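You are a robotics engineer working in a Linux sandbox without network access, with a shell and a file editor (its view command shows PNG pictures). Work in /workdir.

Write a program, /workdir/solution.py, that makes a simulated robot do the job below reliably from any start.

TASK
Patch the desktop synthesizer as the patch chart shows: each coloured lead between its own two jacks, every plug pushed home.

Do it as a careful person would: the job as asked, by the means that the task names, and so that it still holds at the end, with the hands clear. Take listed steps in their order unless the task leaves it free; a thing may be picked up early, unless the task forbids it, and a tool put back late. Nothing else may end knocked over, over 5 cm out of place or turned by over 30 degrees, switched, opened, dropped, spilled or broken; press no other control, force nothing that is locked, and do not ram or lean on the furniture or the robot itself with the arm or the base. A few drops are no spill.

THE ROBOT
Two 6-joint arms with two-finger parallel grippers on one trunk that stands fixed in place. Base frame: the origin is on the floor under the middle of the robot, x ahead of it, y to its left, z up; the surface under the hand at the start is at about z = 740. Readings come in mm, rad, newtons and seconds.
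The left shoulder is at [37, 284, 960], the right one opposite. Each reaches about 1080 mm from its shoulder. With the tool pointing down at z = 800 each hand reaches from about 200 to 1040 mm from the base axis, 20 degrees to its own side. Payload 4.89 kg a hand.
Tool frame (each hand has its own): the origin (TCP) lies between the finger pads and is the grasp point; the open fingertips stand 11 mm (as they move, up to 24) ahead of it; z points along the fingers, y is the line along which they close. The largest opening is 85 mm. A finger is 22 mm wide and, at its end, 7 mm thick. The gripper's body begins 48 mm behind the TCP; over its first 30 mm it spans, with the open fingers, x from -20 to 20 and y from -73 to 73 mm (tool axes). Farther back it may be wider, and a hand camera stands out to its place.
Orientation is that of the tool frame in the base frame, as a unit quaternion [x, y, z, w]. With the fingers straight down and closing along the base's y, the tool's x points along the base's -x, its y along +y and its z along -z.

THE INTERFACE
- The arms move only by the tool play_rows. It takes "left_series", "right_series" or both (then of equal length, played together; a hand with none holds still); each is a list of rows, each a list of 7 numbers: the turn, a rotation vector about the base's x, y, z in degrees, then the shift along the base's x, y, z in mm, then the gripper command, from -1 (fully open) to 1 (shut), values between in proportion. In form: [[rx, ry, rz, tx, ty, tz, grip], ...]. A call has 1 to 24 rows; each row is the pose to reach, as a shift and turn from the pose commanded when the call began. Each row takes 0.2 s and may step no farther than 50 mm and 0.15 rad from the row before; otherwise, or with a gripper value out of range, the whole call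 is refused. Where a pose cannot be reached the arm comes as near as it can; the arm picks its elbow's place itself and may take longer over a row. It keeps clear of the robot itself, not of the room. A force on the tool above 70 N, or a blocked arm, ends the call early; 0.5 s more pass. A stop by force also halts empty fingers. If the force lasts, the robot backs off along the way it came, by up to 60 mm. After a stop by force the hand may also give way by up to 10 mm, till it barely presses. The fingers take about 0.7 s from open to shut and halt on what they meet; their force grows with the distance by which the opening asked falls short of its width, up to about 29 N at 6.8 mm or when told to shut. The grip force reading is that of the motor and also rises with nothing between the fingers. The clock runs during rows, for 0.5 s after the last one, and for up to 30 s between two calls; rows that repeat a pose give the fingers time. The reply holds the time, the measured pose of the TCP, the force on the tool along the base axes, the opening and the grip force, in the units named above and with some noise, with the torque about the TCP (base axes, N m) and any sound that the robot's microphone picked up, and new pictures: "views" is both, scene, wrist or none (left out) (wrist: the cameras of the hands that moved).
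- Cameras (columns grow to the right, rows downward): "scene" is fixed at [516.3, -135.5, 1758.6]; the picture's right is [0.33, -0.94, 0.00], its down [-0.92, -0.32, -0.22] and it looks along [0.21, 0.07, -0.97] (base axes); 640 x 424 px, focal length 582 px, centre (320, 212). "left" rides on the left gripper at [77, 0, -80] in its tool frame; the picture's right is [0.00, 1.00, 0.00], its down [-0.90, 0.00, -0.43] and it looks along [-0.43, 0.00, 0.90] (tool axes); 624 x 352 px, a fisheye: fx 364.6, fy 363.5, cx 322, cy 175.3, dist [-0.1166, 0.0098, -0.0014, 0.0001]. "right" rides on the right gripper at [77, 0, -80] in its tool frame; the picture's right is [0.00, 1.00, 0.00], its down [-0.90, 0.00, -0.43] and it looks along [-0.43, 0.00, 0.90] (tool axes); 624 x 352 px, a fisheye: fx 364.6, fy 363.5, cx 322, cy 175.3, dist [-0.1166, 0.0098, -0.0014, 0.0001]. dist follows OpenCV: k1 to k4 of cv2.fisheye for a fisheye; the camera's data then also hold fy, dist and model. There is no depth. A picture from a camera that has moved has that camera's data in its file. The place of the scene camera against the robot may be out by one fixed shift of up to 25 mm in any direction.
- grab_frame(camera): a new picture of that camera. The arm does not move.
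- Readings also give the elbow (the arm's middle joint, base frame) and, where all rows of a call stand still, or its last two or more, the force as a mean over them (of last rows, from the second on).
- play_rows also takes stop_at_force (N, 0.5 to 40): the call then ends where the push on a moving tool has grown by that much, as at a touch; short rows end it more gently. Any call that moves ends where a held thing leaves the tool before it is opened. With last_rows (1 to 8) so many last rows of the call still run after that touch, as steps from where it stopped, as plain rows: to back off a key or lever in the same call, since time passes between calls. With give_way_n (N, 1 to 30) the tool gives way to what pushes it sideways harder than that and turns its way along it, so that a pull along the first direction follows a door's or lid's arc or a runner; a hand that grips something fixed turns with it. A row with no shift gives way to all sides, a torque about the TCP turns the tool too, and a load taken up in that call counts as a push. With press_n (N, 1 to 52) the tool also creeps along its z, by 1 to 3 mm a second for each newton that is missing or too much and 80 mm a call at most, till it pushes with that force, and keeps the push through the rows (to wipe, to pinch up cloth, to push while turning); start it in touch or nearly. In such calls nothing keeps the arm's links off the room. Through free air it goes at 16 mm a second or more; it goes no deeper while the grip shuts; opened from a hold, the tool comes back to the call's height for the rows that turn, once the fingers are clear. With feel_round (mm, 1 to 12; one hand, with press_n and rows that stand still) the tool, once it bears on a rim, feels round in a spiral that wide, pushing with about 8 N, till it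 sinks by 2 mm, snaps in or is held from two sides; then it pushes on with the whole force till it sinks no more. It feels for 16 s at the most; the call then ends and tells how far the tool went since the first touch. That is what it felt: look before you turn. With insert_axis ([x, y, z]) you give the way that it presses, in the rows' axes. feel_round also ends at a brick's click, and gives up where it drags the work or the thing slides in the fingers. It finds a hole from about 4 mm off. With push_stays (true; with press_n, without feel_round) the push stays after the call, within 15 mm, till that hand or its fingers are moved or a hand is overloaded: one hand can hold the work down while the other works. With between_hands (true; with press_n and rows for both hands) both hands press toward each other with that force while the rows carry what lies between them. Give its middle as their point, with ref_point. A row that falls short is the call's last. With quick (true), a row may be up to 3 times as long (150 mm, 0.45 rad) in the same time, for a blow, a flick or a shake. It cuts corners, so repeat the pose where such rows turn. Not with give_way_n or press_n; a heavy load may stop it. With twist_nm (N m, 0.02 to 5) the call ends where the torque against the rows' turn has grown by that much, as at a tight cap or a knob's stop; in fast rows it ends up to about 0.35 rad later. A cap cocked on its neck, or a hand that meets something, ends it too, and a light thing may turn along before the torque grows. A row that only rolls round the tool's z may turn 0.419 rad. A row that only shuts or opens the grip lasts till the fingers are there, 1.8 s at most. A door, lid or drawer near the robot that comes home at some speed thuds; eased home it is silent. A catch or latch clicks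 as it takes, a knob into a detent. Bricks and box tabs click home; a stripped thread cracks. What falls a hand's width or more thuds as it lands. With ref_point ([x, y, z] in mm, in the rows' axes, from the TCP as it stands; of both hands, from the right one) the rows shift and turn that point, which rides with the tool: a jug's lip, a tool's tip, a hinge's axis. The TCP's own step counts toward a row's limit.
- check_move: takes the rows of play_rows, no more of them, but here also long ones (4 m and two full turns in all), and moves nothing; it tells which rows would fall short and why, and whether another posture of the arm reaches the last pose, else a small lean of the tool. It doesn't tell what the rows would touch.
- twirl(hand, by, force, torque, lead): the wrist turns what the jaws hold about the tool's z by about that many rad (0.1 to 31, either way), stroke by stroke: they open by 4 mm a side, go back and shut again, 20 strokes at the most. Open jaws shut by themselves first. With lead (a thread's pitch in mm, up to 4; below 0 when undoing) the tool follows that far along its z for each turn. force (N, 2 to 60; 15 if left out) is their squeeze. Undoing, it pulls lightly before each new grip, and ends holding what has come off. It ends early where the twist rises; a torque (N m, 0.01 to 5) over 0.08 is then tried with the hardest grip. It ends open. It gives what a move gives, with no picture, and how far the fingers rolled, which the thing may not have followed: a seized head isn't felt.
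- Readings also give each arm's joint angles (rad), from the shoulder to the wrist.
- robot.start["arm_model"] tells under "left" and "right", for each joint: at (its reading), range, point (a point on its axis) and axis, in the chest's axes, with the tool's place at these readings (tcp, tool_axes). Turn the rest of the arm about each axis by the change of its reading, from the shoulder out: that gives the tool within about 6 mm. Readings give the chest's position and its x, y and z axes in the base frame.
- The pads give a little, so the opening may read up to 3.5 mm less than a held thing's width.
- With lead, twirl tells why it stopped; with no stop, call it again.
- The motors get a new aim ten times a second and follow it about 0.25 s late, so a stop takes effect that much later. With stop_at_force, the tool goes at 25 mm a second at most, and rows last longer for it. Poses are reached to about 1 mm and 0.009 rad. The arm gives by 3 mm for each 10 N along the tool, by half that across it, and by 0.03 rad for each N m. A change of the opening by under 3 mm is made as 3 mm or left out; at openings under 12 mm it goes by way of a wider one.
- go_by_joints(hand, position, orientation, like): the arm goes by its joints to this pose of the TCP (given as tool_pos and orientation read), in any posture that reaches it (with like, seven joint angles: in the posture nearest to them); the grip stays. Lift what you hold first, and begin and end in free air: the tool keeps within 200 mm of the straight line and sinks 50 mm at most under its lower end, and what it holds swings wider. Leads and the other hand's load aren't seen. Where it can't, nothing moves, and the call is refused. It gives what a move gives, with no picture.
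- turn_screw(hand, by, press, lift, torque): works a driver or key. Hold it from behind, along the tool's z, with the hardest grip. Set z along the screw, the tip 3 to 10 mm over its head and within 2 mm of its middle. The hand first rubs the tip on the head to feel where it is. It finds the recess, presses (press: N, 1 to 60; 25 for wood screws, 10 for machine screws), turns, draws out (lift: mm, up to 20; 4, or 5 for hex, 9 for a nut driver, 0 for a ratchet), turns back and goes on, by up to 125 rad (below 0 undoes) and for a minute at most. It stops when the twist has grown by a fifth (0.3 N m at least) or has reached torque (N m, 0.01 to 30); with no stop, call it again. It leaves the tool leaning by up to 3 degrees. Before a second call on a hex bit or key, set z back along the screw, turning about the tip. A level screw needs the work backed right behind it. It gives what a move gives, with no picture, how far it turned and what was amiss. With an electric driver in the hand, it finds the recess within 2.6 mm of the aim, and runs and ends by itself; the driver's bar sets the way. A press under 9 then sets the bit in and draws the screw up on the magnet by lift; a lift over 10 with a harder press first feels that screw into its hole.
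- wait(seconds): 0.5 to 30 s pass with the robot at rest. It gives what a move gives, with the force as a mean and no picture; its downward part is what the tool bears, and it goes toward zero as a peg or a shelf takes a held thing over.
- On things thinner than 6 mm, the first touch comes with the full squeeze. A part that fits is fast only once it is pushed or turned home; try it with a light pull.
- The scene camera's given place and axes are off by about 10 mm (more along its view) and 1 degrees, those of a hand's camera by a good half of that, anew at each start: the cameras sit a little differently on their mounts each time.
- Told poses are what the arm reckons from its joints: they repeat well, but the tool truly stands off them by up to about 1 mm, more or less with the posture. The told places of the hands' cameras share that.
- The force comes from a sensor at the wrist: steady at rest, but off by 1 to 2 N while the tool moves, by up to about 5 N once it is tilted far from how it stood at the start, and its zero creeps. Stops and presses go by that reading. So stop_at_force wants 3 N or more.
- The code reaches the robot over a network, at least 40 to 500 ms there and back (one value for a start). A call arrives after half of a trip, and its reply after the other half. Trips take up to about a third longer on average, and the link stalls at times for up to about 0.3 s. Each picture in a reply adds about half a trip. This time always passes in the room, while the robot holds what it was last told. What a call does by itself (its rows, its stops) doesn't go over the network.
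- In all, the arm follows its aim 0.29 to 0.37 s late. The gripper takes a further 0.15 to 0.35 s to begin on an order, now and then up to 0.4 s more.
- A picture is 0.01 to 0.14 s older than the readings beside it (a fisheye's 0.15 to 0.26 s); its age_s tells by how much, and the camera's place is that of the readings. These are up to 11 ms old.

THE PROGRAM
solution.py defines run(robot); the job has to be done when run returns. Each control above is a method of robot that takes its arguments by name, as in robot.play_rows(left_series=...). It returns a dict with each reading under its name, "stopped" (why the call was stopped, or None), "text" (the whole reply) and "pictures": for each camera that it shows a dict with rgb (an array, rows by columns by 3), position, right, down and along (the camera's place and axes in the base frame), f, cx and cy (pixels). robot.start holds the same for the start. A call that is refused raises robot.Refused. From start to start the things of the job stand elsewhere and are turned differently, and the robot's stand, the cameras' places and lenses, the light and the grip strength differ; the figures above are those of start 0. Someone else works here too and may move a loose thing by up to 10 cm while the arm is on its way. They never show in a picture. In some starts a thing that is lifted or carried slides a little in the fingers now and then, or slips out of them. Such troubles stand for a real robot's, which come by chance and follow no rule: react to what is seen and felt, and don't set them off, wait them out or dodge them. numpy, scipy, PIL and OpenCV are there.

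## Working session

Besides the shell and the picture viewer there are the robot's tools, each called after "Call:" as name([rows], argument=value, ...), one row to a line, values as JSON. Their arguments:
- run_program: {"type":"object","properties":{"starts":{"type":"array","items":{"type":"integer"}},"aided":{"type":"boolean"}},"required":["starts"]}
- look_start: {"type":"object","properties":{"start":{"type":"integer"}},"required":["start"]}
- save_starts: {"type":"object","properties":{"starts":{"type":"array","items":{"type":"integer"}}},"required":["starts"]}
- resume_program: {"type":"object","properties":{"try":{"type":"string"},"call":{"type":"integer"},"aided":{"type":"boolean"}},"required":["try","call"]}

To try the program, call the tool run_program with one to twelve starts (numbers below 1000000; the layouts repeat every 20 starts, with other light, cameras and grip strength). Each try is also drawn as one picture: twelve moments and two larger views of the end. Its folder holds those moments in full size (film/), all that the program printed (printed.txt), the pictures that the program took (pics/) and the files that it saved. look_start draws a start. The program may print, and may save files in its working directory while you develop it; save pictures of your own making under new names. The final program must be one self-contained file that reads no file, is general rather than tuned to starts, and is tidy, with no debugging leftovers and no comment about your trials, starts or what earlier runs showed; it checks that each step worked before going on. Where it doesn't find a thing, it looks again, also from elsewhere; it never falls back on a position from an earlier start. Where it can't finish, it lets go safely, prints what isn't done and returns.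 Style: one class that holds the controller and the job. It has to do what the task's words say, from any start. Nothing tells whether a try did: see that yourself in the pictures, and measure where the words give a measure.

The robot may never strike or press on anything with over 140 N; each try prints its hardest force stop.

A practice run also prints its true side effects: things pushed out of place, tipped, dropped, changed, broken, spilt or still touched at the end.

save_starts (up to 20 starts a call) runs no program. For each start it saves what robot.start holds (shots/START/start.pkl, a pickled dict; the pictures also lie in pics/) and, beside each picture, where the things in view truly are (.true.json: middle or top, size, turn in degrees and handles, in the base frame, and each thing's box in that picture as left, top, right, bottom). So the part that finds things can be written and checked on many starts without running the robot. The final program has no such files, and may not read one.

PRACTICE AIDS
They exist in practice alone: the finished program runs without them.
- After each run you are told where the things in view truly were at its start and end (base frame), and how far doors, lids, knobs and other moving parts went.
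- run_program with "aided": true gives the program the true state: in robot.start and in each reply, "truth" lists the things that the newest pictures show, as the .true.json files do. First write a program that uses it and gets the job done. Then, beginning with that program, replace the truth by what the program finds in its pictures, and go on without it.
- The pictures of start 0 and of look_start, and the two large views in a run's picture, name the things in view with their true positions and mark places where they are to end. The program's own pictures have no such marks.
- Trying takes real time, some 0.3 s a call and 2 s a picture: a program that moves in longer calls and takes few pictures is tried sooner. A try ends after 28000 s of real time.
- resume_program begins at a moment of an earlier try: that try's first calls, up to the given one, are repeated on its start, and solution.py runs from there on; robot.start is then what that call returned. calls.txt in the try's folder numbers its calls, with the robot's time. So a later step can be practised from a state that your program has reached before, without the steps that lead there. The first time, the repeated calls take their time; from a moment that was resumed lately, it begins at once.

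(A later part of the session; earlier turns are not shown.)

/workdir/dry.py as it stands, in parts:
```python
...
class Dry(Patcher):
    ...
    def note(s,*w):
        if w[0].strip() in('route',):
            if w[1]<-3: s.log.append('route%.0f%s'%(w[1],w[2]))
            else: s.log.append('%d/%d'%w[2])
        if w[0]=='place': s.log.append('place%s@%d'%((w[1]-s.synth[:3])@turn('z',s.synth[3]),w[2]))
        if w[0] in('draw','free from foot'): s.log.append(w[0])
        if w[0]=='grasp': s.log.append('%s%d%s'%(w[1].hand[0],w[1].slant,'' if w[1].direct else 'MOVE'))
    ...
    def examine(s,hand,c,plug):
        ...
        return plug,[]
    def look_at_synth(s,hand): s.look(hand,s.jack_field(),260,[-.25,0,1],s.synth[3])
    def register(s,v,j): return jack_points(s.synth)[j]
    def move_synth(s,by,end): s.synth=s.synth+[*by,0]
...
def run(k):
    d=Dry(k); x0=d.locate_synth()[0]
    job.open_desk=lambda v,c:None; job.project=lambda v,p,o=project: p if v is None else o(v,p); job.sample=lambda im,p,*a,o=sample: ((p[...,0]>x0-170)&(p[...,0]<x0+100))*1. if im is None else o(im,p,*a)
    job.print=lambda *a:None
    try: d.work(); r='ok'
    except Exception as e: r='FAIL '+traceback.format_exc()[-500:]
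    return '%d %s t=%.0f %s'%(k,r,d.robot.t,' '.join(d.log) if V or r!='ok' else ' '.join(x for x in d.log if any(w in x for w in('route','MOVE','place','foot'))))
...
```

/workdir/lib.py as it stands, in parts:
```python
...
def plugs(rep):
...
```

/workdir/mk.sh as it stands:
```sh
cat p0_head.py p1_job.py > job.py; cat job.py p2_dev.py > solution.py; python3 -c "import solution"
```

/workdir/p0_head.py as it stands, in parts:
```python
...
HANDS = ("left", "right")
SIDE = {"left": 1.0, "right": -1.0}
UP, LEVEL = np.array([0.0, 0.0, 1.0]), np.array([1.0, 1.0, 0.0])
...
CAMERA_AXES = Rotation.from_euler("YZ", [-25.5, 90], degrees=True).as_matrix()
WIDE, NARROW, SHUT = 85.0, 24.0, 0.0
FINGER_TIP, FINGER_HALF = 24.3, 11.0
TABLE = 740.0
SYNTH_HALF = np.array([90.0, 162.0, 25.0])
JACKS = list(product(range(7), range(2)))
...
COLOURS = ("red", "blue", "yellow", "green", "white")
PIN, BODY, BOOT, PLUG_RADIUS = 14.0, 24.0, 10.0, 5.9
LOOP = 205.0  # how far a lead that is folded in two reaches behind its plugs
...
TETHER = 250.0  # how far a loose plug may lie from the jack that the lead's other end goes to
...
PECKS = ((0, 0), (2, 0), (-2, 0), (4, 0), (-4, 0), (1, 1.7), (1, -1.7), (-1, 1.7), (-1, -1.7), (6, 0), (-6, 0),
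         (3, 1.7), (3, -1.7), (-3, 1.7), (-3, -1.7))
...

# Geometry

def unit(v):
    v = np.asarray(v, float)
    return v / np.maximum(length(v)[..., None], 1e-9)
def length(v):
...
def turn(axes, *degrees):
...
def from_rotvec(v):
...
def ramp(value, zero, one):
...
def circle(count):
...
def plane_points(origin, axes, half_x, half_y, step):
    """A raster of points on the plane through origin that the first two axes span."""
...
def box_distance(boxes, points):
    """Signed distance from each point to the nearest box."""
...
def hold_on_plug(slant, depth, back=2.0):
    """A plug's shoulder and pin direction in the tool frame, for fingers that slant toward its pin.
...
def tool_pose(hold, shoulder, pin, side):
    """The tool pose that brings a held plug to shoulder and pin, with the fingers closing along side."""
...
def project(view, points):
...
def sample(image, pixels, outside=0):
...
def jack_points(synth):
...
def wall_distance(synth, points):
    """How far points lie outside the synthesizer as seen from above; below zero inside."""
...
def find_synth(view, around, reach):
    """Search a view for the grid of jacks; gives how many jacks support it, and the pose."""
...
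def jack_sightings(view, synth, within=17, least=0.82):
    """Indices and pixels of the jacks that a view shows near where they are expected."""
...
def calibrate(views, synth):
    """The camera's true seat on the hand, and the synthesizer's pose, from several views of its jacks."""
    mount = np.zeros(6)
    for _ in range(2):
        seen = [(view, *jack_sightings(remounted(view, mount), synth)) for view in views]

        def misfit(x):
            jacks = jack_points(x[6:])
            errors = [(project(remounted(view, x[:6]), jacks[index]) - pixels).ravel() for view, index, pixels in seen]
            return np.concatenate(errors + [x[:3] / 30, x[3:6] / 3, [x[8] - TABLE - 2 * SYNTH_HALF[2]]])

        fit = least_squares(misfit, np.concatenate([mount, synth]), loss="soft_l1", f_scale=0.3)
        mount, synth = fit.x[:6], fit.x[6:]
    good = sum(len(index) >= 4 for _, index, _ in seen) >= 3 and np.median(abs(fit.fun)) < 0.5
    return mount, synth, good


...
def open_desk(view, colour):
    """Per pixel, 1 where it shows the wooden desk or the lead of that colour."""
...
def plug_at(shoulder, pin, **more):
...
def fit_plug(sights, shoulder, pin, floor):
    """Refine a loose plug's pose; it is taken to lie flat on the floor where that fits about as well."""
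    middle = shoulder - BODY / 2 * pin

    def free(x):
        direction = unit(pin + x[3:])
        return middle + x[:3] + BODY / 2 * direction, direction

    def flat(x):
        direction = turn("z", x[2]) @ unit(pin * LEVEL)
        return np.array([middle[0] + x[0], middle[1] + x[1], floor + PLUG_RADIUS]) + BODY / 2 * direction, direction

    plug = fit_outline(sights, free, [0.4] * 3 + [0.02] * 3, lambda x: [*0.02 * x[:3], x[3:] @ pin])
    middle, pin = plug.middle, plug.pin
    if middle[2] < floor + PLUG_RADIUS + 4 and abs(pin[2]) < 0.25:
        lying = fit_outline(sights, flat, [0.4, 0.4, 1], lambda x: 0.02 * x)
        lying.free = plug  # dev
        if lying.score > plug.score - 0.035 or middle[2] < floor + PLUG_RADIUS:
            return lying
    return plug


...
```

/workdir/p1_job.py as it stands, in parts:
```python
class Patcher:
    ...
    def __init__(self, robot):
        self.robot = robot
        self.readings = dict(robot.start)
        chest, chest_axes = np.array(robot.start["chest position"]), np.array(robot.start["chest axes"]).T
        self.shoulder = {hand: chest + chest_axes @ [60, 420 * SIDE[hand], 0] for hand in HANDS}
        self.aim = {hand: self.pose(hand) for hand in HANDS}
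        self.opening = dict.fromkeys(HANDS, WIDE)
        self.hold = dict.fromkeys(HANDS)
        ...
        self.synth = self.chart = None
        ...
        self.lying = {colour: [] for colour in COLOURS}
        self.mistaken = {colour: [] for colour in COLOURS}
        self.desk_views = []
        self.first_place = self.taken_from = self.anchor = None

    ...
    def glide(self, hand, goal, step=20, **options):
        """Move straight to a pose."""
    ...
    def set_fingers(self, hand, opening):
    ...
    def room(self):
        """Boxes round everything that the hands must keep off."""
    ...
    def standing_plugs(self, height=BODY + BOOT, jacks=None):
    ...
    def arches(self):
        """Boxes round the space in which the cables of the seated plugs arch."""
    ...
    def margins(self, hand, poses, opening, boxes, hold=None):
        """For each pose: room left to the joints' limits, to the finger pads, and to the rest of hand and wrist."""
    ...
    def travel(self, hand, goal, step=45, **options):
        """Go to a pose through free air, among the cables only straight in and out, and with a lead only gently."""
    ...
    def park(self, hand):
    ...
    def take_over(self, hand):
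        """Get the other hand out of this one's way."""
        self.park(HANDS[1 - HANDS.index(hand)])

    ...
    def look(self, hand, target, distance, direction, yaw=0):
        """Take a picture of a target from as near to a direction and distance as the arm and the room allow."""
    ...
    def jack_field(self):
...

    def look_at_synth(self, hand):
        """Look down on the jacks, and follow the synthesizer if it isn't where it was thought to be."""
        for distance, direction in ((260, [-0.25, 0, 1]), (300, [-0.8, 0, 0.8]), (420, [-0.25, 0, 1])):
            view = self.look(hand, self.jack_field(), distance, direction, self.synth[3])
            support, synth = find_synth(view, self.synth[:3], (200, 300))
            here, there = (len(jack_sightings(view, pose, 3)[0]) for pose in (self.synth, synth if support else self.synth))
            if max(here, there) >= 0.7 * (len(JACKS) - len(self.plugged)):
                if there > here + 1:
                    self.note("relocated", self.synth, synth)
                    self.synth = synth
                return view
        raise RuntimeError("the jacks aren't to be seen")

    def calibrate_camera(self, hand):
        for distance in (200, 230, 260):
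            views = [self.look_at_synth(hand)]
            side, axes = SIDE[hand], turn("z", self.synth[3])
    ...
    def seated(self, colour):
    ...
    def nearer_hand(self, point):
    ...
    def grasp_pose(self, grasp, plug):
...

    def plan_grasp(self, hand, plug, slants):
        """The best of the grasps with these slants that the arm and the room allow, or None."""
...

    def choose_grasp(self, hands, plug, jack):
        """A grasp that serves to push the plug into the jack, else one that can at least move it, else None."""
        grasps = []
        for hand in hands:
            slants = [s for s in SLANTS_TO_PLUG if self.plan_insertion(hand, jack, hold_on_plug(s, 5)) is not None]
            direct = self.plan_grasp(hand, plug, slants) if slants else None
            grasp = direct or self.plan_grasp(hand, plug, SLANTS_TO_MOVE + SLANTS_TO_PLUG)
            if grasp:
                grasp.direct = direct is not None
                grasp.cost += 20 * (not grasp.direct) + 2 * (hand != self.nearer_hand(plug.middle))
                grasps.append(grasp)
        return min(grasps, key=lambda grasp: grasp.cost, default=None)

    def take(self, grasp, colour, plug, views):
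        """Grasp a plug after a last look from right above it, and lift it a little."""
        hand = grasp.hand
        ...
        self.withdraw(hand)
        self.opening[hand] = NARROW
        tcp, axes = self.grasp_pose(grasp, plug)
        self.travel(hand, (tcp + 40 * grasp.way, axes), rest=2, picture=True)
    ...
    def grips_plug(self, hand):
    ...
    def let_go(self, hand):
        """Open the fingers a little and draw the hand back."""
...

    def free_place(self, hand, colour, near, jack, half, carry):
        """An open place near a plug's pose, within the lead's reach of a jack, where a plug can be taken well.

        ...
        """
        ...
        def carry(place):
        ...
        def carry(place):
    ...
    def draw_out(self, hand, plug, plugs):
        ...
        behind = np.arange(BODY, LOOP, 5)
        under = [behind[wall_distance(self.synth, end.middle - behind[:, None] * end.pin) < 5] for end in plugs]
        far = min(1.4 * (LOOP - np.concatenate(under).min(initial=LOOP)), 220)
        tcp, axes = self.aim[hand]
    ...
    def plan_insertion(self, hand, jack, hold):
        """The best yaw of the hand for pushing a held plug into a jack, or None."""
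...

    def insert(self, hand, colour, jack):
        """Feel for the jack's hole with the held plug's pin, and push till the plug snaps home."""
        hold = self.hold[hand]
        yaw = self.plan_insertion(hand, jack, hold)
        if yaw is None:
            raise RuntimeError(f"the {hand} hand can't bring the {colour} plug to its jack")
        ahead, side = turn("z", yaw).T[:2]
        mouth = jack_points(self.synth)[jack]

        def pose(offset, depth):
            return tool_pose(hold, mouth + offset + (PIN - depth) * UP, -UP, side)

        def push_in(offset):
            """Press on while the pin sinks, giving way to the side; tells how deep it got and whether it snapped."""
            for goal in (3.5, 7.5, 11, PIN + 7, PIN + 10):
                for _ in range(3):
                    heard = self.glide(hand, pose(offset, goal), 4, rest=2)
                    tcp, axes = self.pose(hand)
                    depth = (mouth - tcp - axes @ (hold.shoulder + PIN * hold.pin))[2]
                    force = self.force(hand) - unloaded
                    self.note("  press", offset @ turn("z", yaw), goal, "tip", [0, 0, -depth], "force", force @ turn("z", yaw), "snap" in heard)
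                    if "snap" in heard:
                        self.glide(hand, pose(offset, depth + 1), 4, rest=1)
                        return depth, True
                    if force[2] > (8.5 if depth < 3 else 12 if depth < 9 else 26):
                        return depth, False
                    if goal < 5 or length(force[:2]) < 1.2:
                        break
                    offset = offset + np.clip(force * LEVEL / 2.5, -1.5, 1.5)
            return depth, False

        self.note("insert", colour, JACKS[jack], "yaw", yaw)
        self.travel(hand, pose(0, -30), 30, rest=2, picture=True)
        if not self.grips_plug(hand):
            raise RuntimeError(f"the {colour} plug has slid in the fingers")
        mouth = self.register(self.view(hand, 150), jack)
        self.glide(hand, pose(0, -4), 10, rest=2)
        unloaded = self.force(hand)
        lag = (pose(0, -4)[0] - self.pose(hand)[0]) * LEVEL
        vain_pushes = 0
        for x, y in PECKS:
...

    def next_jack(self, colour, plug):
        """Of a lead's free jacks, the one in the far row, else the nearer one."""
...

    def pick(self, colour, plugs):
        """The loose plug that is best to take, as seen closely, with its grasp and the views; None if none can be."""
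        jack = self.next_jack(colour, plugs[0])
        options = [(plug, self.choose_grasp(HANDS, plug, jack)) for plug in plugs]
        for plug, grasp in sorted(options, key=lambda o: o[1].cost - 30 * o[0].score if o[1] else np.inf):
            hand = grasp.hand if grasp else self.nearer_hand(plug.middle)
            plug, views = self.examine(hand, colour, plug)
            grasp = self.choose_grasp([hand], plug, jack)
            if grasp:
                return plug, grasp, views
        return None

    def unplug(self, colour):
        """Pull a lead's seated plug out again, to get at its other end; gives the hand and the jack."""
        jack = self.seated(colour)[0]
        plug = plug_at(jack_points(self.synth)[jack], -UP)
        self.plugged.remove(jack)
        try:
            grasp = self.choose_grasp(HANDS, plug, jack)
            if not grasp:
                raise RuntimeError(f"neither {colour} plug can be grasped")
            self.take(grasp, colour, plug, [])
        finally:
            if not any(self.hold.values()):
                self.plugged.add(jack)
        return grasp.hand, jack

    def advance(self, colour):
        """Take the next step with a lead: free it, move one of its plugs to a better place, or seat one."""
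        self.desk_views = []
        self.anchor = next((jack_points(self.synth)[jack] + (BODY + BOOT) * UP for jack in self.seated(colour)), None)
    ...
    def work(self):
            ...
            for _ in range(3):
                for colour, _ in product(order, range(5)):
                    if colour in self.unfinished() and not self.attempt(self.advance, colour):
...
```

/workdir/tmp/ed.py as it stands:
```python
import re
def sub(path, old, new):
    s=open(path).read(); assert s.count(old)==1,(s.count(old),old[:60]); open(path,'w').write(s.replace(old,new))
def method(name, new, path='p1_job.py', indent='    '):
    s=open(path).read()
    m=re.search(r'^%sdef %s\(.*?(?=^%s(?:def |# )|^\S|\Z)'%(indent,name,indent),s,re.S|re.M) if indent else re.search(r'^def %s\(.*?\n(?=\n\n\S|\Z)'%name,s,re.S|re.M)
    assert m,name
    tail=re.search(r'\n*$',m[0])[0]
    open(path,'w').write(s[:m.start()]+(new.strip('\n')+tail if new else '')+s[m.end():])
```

View /workdir/tmp/a.png

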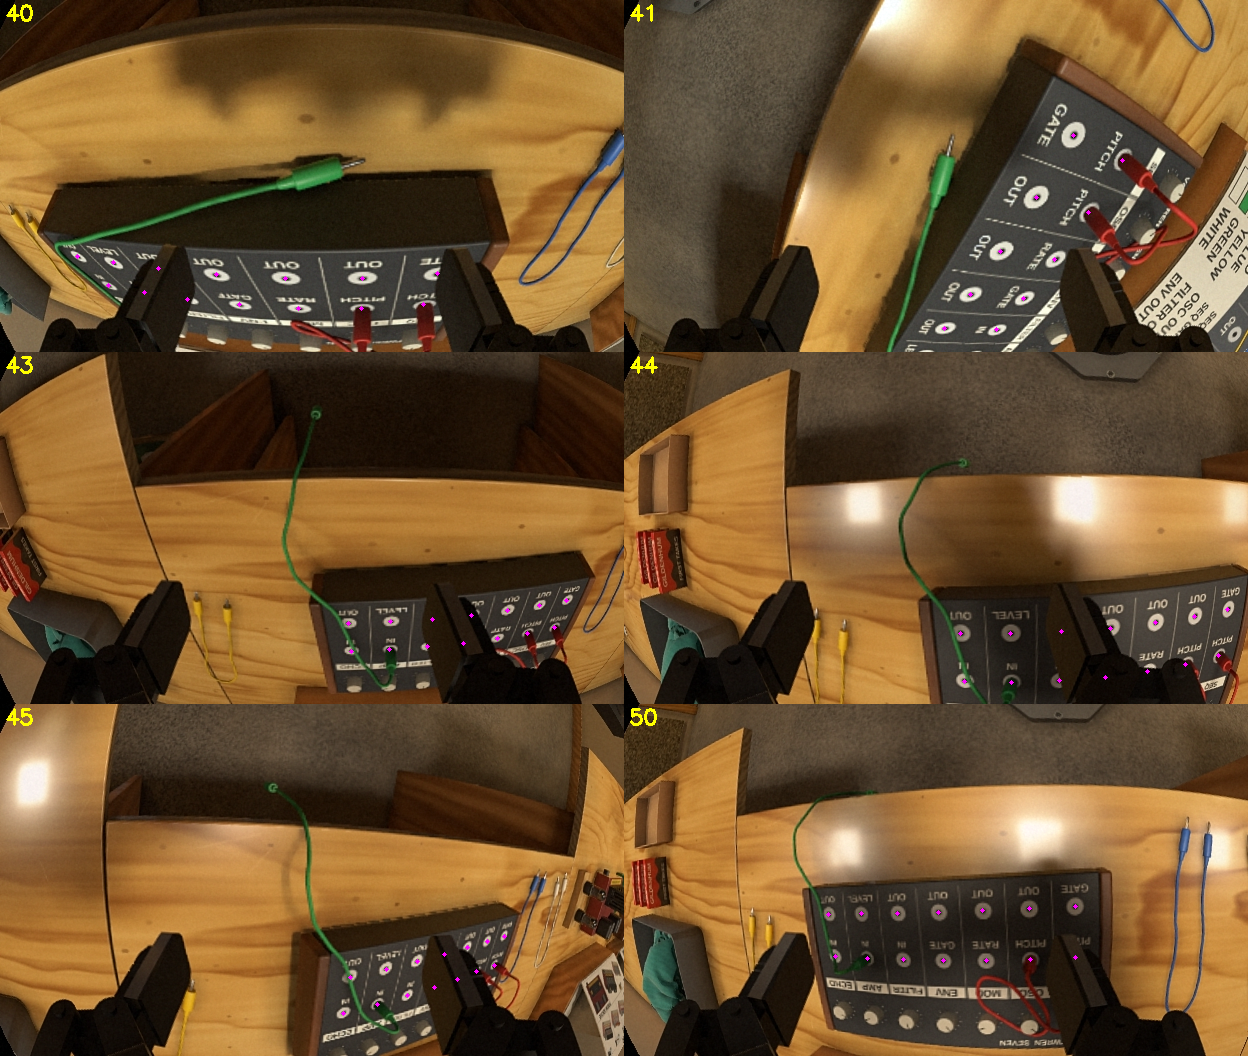

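```bash
cd /workdir && cp p0_head.py tmp/p0_v3.py && cp p1_job.py tmp/p1_v3.py && cat > tmp/e2.py <<'E'
import sys; sys.path.insert(0,'tmp')
from ed import *
H,J='p0_head.py','p1_job.py'
sub(H,'SIDE = {"left": 1.0, "right": -1.0}','SIDE, OTHER = {"left": 1.0, "right": -1.0}, {"left": "right", "right": "left"}')
sub(H,'WIDE, NARROW, SHUT = 85.0, 24.0, 0.0','WIDE, NARROW, TIGHT, SHUT = 85.0, 24.0, 18.5, 0.0')
s=open(H).read(); a=s.index('PECKS = '); b=s.index('\n\n\n# Geometry')
s=s[:a]+'''PECKS = [(0, 0)] + [(x * way, y) for x, y in ((1.4, 0), (2.8, 0), (0.7, 1.3), (0.7, -1.3), (4.2, 0), (2.1, 1.3), (2.1, -1.3),
                                              (5.6, 0)) for way in (-1, 1)]
SLANTS_TO_PLUG, SLANTS_TO_MOVE = (50, 45, 55, 60, 39, 33, 27), (10, 0, 20, -10, 30, -20, 40, 50, 60)'''+s[b:]
open(H,'w').write(s)
sub(H,'[x[8] - TABLE - 2 * SYNTH_HALF[2]]])','[3 * (x[8] - TABLE - 2 * SYNTH_HALF[2])]])')
sub(H,'''    good = sum(len(index) >= 4 for _, index, _ in seen) >= 3 and np.median(abs(fit.fun)) < 0.5
    return mount, synth, good''','''    columns = {JACKS[jack][0] for _, index, _ in seen for jack in index}
    good = len(columns) == 7 and sum(len(index) >= 4 for _, index, _ in seen) >= 3 and np.median(abs(fit.fun)) < 0.5
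    return mount, synth, good


def finger_offset(view, tcp, axes):
    """How far along the tool's y the middle between the fingers appears to lie, by their mirrored edges."""
    across, shifts, out = np.arange(-20, 20.01, 0.1), np.arange(-2.5, 2.51, 0.05), np.arange(3, 15, 0.1)
    flank = tcp + np.stack(np.broadcast_arrays(FINGER_HALF, across, np.arange(-5.0, 22)[:, None]), -1) @ axes.T
    image = cv2.GaussianBlur(sample(np.log(view.rgb.astype(np.float32) + 12), project(view, flank)), (0, 0), 2, sigmaY=0.1)
    edges = np.sqrt(np.median(length(np.gradient(image, axis=1)), axis=0))
    match = [np.corrcoef(np.interp(y - out, across, edges), np.interp(y + out, across, edges))[0, 1] for y in shifts]
    return shifts[np.argmax(match)] if max(match) > 0.6 else 0.0''')
sub(H,'''        if lying.score > plug.score - 0.035 or middle[2] < floor + PLUG_RADIUS:''','''        if lying.score > plug.score - 0.035 or middle[2] < floor + PLUG_RADIUS + 2.4 * (abs(pin[2]) < 0.08):''')

sub(J,'self.park(HANDS[1 - HANDS.index(hand)])','self.park(OTHER[hand])')
sub(J,'''        self.mistaken = {colour: [] for colour in COLOURS}
''','''        self.mistaken = {colour: [] for colour in COLOURS}
        self.laid = {colour: [] for colour in COLOURS}
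''')
method('look_at_synth','''
    def look_at_synth(self, hand):
        """Look down on the jacks, and follow the synthesizer if it isn't where it was thought to be."""
        for distance, direction in ((260, [-0.25, 0, 1]), (300, [-0.8, 0, 0.8]), (420, [-0.25, 0, 1])):
            view = self.look(hand, self.jack_field(), distance, direction, self.synth[3])
            support, synth = find_synth(view, self.synth[:3], (200, 300))
            synth = synth if support else self.synth
            here, there = (len(jack_sightings(view, pose, 9)[0]) for pose in (self.synth, synth))
            if max(here, there) >= 0.7 * (len(JACKS) - len(self.plugged)):
                shift = length(jack_points(synth) - jack_points(self.synth)).max()
                if there > here + 1 or (there >= here and 3 < shift < 20):
                    self.note("relocated", self.synth, synth)
                    self.synth = synth
                return view
        raise RuntimeError("the jacks aren't to be seen")
''')
method('plan_grasp','''
    def plan_grasp(self, hand, plug, slants, liked, opening=NARROW):
        """The best grasp with one of these slants that the arm and the room allow, or None.

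        With a tight opening the hand may lean away from a wall, one finger brushing the floor.
        """
        tight = opening == TIGHT
        level = unit(np.cross(UP, -plug.pin) + [0, 1e-6, 0])
        rolls = np.arange(-180, 180, 7.5 if tight else 12) if tight or abs(plug.pin[2]) > 0.05 else (0,)
        grasps = [SimpleNamespace(hand=hand, slant=slant, depth=depth, hold=hold_on_plug(slant, depth), opening=opening,
                                  side=from_rotvec(np.radians(roll) * plug.pin) @ level)
                  for slant, depth, roll in product(slants, (5, 3.5, 2.5) if tight else (8, 6.5, 5, 4), rolls)]
        poses = [self.grasp_pose(grasp, plug) for grasp in grasps]
        boxes = self.room() + self.standing_plugs()
        joints, pads, rest = self.margins(hand, poses, opening, boxes)
        ways = [unit(UP - axes[:, 2]) for _, axes in poses]
        before = self.margins(hand, [(tcp + 40 * way, axes) for (tcp, axes), way in zip(poses, ways)], opening, boxes)
        joints, rest = np.minimum(joints, before[0]), np.minimum(rest, before[2])
        cost = np.array([0.03 * abs(grasp.slant - liked) ** 1.6 + 3 * max(5 - grasp.depth, 0) - 0.3 * grasp.depth
                         + 6 * abs(grasp.side[2]) + 2 * axes[2, 2] for grasp, (_, axes) in zip(grasps, poses)])
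        cost -= 0.3 * np.minimum(rest, 12) + 0.05 * np.minimum(joints, 30)
        cost[(joints < 0) | (pads < (-1 if tight else 0.4)) | (rest < -2 * tight) | (before[1] < 5)] = np.inf
        best = cost.argmin()
        grasps[best].cost, grasps[best].way = cost[best], ways[best]
        return grasps[best] if np.isfinite(cost[best]) else None

    def slants_for(self, hand, jack, slants=SLANTS_TO_PLUG):
        """The slants with which a hand can push a plug into a jack."""
        return [slant for slant in slants if self.plan_insertion(hand, jack, hold_on_plug(slant, 5)) is not None]
''')
method('choose_grasp','''
    def choose_grasp(self, hands, plug, jack):
        """A grasp that serves to push the plug into the jack, else one that can at least move it, else None."""
        grasps = []
        for hand in hands:
            slants = self.slants_for(hand, jack)
            direct = self.plan_grasp(hand, plug, slants, 50) if slants else None
            grasp = (direct or self.plan_grasp(hand, plug, SLANTS_TO_MOVE, 10)
                     or self.plan_grasp(hand, plug, SLANTS_TO_MOVE, 10, TIGHT))
            if grasp:
                grasp.direct = direct is not None
                grasp.cost += 25 * (not grasp.direct) + 2 * (hand != self.nearer_hand(plug.middle))
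                grasps.append(grasp)
        return min(grasps, key=lambda grasp: grasp.cost, default=None)
''')
sub(J,'''        self.opening[hand] = NARROW
        tcp, axes = self.grasp_pose(grasp, plug)''','''        self.opening[hand] = grasp.opening
        tcp, axes = self.grasp_pose(grasp, plug)''')
method('free_place','''
    def takeable(self, middles, jack, boxes):
        """For plugs that lie at these points, in each of twelve headings: how well they could be taken to the jack."""
        ratings = [np.zeros((len(middles), 12))]
        for hand in HANDS:
            slants = self.slants_for(hand, jack)
            fits = []
            for slant in (slants[0], min(slants)) if slants else ():
                poses = [tool_pose(hold_on_plug(slant, 5), BODY / 2 * pin, pin, np.cross(UP, -pin)) for pin in circle(12)]
                joints, _, rest = self.margins(hand, [(at + tcp, axes) for at in middles for tcp, axes in poses], NARROW, boxes)
                fits.append(((joints > 5) & (rest > 3)).reshape(-1, 12))
            ratings += [np.maximum(fits[0], 0.7 * fits[1])] if fits else []
        # A plug that is let go is turned by its cable, so the neighbouring headings count, too.
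        rating = np.max(ratings, axis=0)
        return sum(share * np.roll(rating, k - 2, 1) for k, share in enumerate((0.12, 0.24, 0.28, 0.24, 0.12)))

    def free_place(self, hand, colour, near, jack, half, carry):
        """An open place near a plug's pose, within the lead's reach of a jack, where a plug can be taken well.

        half is the half width of the patch wanted; carry(place) gives the poses by which the hand gets it there.
        """
        axes, mouths = turn("z", self.synth[3]), jack_points(self.synth)
        middles = plane_points(self.synth[:3], axes, 300, 420, 15).reshape(-1, 3)
        wall = wall_distance(self.synth, middles)
        middles[:, 2] = np.where(wall < 0, self.synth[2], TABLE)
        taken = self.plugged | ({jack} - {None})

        def bare(half):
            patches = middles[:, None] + plane_points(np.zeros(3), axes, half, half, half / 5).reshape(-1, 3)
            desk = np.max([sample(open_desk(view, colour), project(view, patches)) for view in self.desk_views], axis=0)
            desk *= wall_distance(self.synth, patches) > 5
            panel = (wall_distance(self.synth, patches) < -5) & ((patches - self.synth[:3]) @ axes[:, 0] < 35)
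            for other in taken:
                panel &= length(patches - mouths[other]) > 30
            return np.where(wall < 0, panel.mean(1) * (colour != "white"), desk.mean(1))

        def nearness(points, within):
            return ramp(length(middles[:, None] - np.reshape(points, (-1, 3))), within, 0).sum(1)

        patch = bare(half)
        beyond = np.zeros(len(middles)) if jack is None else length((middles - mouths[jack]) * LEVEL) - TETHER
        cost = 300 * (1 - patch) + 0.1 * length(middles - near.middle) + 0.7 * np.maximum(beyond, 0)
        cost += (wall > 0) * (100 * (1 - bare(2 * half)) + 0.5 * np.maximum(30 + 2 * half - wall, 0))
        cost += 0.3 * np.maximum(30 - box_distance(self.arches(), middles + 60 * UP), 0)
        cost += 40 * nearness(self.laid[colour], 60) + 100 * nearness(
            [plug.middle for plug in sum(self.lying.values(), []) if length(plug.middle - near.middle) > 15], 50)
        best = np.argsort(np.where(patch > 0.6, cost, np.inf))[:min(250, np.sum(patch > 0.6))]
        target = self.next_jack(colour, near, jack)
        rating = self.takeable(middles[best] + PLUG_RADIUS * UP, target, self.room() + self.standing_plugs(50, taken))
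        cost = cost[best, None] + 80 * (1 - rating) + circle(12) @ ([5, 0, 0] - 10 * near.pin)
        boxes = self.room() + self.standing_plugs(70, taken)
        for i, k in zip(*np.unravel_index(np.argsort(cost, axis=None), cost.shape)):
            pin = circle(12)[k]
            place = plug_at(middles[best[i]] + PLUG_RADIUS * UP + BODY / 2 * pin, pin)
            joints, _, rest = self.margins(hand, carry(place), NARROW, boxes)
            if joints.min() > 8 and rest.min() > 2:
                self.note("place", place.middle, k * 30, "bare", patch[best[i]], "rating", rating[i, k], "beyond", beyond[best[i]])
                self.laid[colour].append(place.middle)
                return place
        raise RuntimeError(f"there is no free place for the {colour} plug")
''')
method('next_jack','''
    def next_jack(self, colour, plug, besides=None):
        """Of a lead's free jacks, the one in the far row, else the nearer one."""
        free = [jack for jack in self.patch[colour] if jack not in self.plugged and jack != besides]
        return min(free, key=lambda jack: (JACKS[jack][1], length(jack_points(self.synth)[jack] - plug.middle)))
''')
sub(J,'''        under = [behind[wall_distance(self.synth, end.middle - behind[:, None] * end.pin) < 5] for end in plugs]
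        far = min(1.4 * (LOOP - np.concatenate(under).min(initial=LOOP)), 220)''','''        under = [behind[(wall_distance(self.synth, end.middle - behind[:, None] * end.pin) < 5) & (end.middle[2] < TABLE + 9)]
                 for end in plugs]
        far = min(1.4 * (LOOP - np.concatenate(under).min(initial=LOOP)), 220)''')
method('insert','''
    def insert(self, hand, colour, jack):
        """Feel for the jack's hole with the held plug's pin, and push till the plug snaps home."""
        hold = self.hold[hand]
        yaw = self.plan_insertion(hand, jack, hold)
        if yaw is None:
            raise RuntimeError(f"the {hand} hand can't bring the {colour} plug to its jack")
        ahead, side = turn("z", yaw).T[:2]
        mouth = jack_points(self.synth)[jack]

        def pose(offset, depth):
            return tool_pose(hold, mouth + offset + (PIN - depth) * UP, -UP, side)

        def press(offset, goal):
            """Aim the pin's tip at a depth; tells the depth reached, the force, and whether the plug snapped in."""
            heard = self.glide(hand, pose(offset, goal), 4, rest=2)
            tcp, axes = self.pose(hand)
            depth, force = (mouth - tcp - axes @ (hold.shoulder + PIN * hold.pin))[2], self.force(hand) - unloaded
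            self.note("  press", offset @ turn("z", yaw), goal, "tip", [0, 0, -depth], "force", force @ turn("z", yaw), "snap" in heard)
            return depth, force, "snap" in heard

        def push(offset, goals):
            """Press on by stages, giving way to the side, and ease off; tells where it got and whether it snapped."""
            for goal, _ in product(goals, range(1)):
                for _ in range(3):
                    depth, force, snapped = press(offset, goal)
                    if snapped or length(force[:2]) < 1.2:
                        break
                    offset = offset + np.clip(force * LEVEL / 2.5, -1.5, 1.5)
                if snapped or force[2] > 32:
                    break
            if snapped or force[2] > 14:
                self.glide(hand, pose(offset, depth + 1), 4, rest=1)
            return offset, depth, snapped

        self.note("insert", colour, JACKS[jack], "yaw", yaw)
        steep = hold_on_plug(max(np.degrees(np.arcsin(hold.pin[2])), 39), 5)
        self.travel(hand, tool_pose(steep, mouth + (PIN + 32) * UP, -UP, side), 30, rest=2, picture=True)
        view = self.view(hand, 150)
        hold.shoulder[1] = finger_offset(view, *self.pose(hand))
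        mouth = self.register(view, jack)
        self.glide(hand, pose(0, -14), 10, rest=2)
        unloaded = self.force(hand)
        lag = (pose(0, -14)[0] - self.pose(hand)[0]) * LEVEL
        rim, snapped = 0, False
        for x, y in PECKS if self.grips_plug(hand) and press(lag, -4)[1][2] < 3 else ():
            offset = lag + x * ahead + y * side
            if x or y:
                self.glide(hand, pose(offset, rim - 3), 4)
            depth = press(offset, rim + 7)[0]
            if depth > rim + 3:
                offset, depth, snapped = push(offset, (rim + 7.5, rim + 11))
            if depth > rim + 5.5 and not snapped:
                offset, depth, snapped = push(offset, rim + np.arange(21, 31, 3))
                if not snapped:  # a fresh grip lets the plug straighten in its hole
                    self.set_fingers(hand, TIGHT)
                    self.glide(hand, pose(offset, rim + 6), 4)
                    self.set_fingers(hand, SHUT)
                    snapped = self.grips_plug(hand) and push(offset, rim + np.array([9, 18, 21, 24, 27, 30]))[2]
                break
            rim = depth
            if snapped or rim > 5:
                break
            self.glide(hand, pose(offset, rim - 3), 6)
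        if not snapped:
            self.shift(hand, 40 * UP, 8)
            raise RuntimeError(f"the {colour} plug didn't go into its jack")
        self.plugged.add(jack)
        self.let_go(hand)
'''.replace("for goal, _ in product(goals, range(1)):","for goal in goals:"))
method('pick','''
    def pick(self, colour, plugs):
        """The loose plug that is best to take, as seen closely, with its grasp and the views; None if none can be."""
        jack = self.next_jack(colour, plugs[0])
        options = [(plug, self.choose_grasp(HANDS, plug, jack)) for plug in plugs]
        for plug, grasp in sorted(options, key=lambda o: o[1].cost - 30 * o[0].score if o[1] else np.inf):
            hand = grasp.hand if grasp else self.nearer_hand(plug.middle)
            plug, views = self.examine(hand, colour, plug)
            grasp, other = (self.choose_grasp([which], plug, jack) for which in (hand, OTHER[hand]))
            if other and (not grasp or other.direct > grasp.direct):
                plug, views = self.examine(other.hand, colour, plug)
                grasp = self.choose_grasp([other.hand], plug, jack)
            if grasp:
                return plug, grasp, views
        return None
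''')
method('unplug','''
    def unplug(self, colour):
        """Pull a lead's seated plug out again, from above, to get at its other end; gives the hand and the jack."""
        jack = self.seated(colour)[0]
        plug = plug_at(jack_points(self.synth)[jack], -UP)
        self.plugged.remove(jack)
        try:
            slants = {hand: self.slants_for(hand, jack, range(40, 91, 10)) for hand in HANDS}
            grasps = [self.plan_grasp(hand, plug, slants[hand], 80) for hand in HANDS if slants[hand]]
            grasp = min(filter(None, grasps), key=lambda grasp: grasp.cost, default=None)
            if not grasp:
                raise RuntimeError(f"neither {colour} plug can be grasped")
            self.take(grasp, colour, plug, [])
        finally:
            if not any(self.hold.values()):
                self.plugged.add(jack)
        return grasp.hand, jack
''')
sub(J,'product(order, range(5))','product(order, range(8))')
sub('p2_dev.py','LIMIT=4','LIMIT=8')
E
python3 tmp/e2.py && sh mk.sh && sed -i "s/if w\[0\]=='place': s.log.append('place%s@%d'%((w\[1\]-s.synth\[:3\])@turn('z',s.synth\[3\]),w\[2\]))/if w[0]=='place': s.log.append('place%s@%d r%.1f'%(((w[1]-s.synth[:3])@turn('z',s.synth[3]))[:2],w[2],w[6]))/; s/    def register(s,v,j)/    def pose_dummy(s): pass\n    def register(s,v,j)/; s/    job.print=lambda \*a:None/    job.print=lambda *a:None; job.finger_offset=lambda *a:0./" dry.py && time OMP_NUM_THREADS=1 python3 dry.py
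```

```text
0 ok t=723 place[ -30. -105.]@150 r0.9 place[-15.  -0.]@180 r0.8
1 ok t=790 place[ -30. -105.]@150 r0.9 place[-15.   0.]@180 r0.7 r10MOVE place[ -30. -270.]@180 r1.0 route-3(110, 0)
2 ok t=801 place[ -15. -105.]@150 r1.0 place[-15.  15.]@180 r1.0 place[  0. 270.]@180 r1.0 place[ -75. -285.]@180 r1.0
3 ok t=747 place[ -30. -105.]@180 r1.0 place[-30.   0.]@210 r0.8
4 ok t=717 place[-45. -90.]@120 r0.9 place[-4.50000000e+01  1.11224811e-14]@180 r0.7 route-4(1, 150)
5 ok t=945 place[ -30. -105.]@270 r0.9 place[-3.00000000e+01 -1.38511918e-14]@210 r0.7 r10MOVE place[ -90. -255.]@180 r1.0 l10MOVE place[-90. 345.]@150 r1.0 l10MOVE place[-60. 240.]@210 r0.9 place[ -90. -270.]@180 r1.0 l10MOVE place[-90. 360.]@150 r1.0
6 ok t=734 place[ -30. -105.]@120 r1.0 place[-3.00000000e+01  1.26633576e-15]@180 r0.7
7 ok t=731 place[ -15. -105.]@120 r1.0 free from foot place[-3.00000000e+01  5.15823389e-15]@150 r0.8
8 ok t=750 place[-3.0000000e+01  4.2530837e-15]@90 r0.8 l10MOVE place[-45. 240.]@210 r0.9
9 ok t=724 place[-45. -90.]@150 r0.9 free from foot place[-4.50000000e+01  1.40118621e-15]@150 r0.7
10 ok t=739 place[ -15. -105.]@180 r1.0 place[-1.5000000e+01  2.5301107e-15]@180 r0.9
11 ok t=768 place[ -15. -105.]@180 r1.0 place[-1.5000000e+01 -1.5201451e-15]@180 r0.9 place[ -90. -270.]@180 r1.0 route-3(50, 150)
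12 ok t=721 place[ -15. -105.]@120 r1.0 place[-3.00000000e+01 -6.59667204e-16]@180 r0.8
13 ok t=871 place[ -30. -105.]@120 r0.9 place[-30. -15.]@210 r0.8 r10MOVE place[-105. -255.]@180 r1.0 l10MOVE place[-30. 330.]@180 r1.0 l10MOVE place[-15. 240.]@210 r0.9
14 ok t=811 place[ -15. -105.]@150 r0.9 place[-3.00000000e+01  1.14761601e-15]@180 r0.9 l10MOVE place[ 45. 240.]@210 r0.9
15 ok t=794 r10MOVE place[ -45. -105.]@210 r1.0 place[-30. -45.]@180 r1.0 place[-3.00000000e+01 -8.45351472e-15]@180 r0.8 l10MOVE place[-60. 330.]@150 r1.0
16 ok t=751 place[ -30. -105.]@180 r1.0 place[-1.50000000e+01  2.24345284e-15]@180 r0.8 place[ -45. -285.]@180 r1.0
17 ok t=734 place[ -30. -105.]@180 r1.0 place[-15. -15.]@180 r0.9
18 ok t=795 place[ -30. -105.]@120 r0.9 place[-3.00000000e+01  7.03379254e-15]@330 r0.9 l10MOVE place[-90. 270.]@210 r0.9 l10MOVE place[-15. 240.]@270 r0.9
19 ok t=747 place[ -15. -105.]@150 r0.9 place[-30. -15.]@240 r0.8
real	6m2.407s
user	11m26.590s
sys	0m19.125s
```

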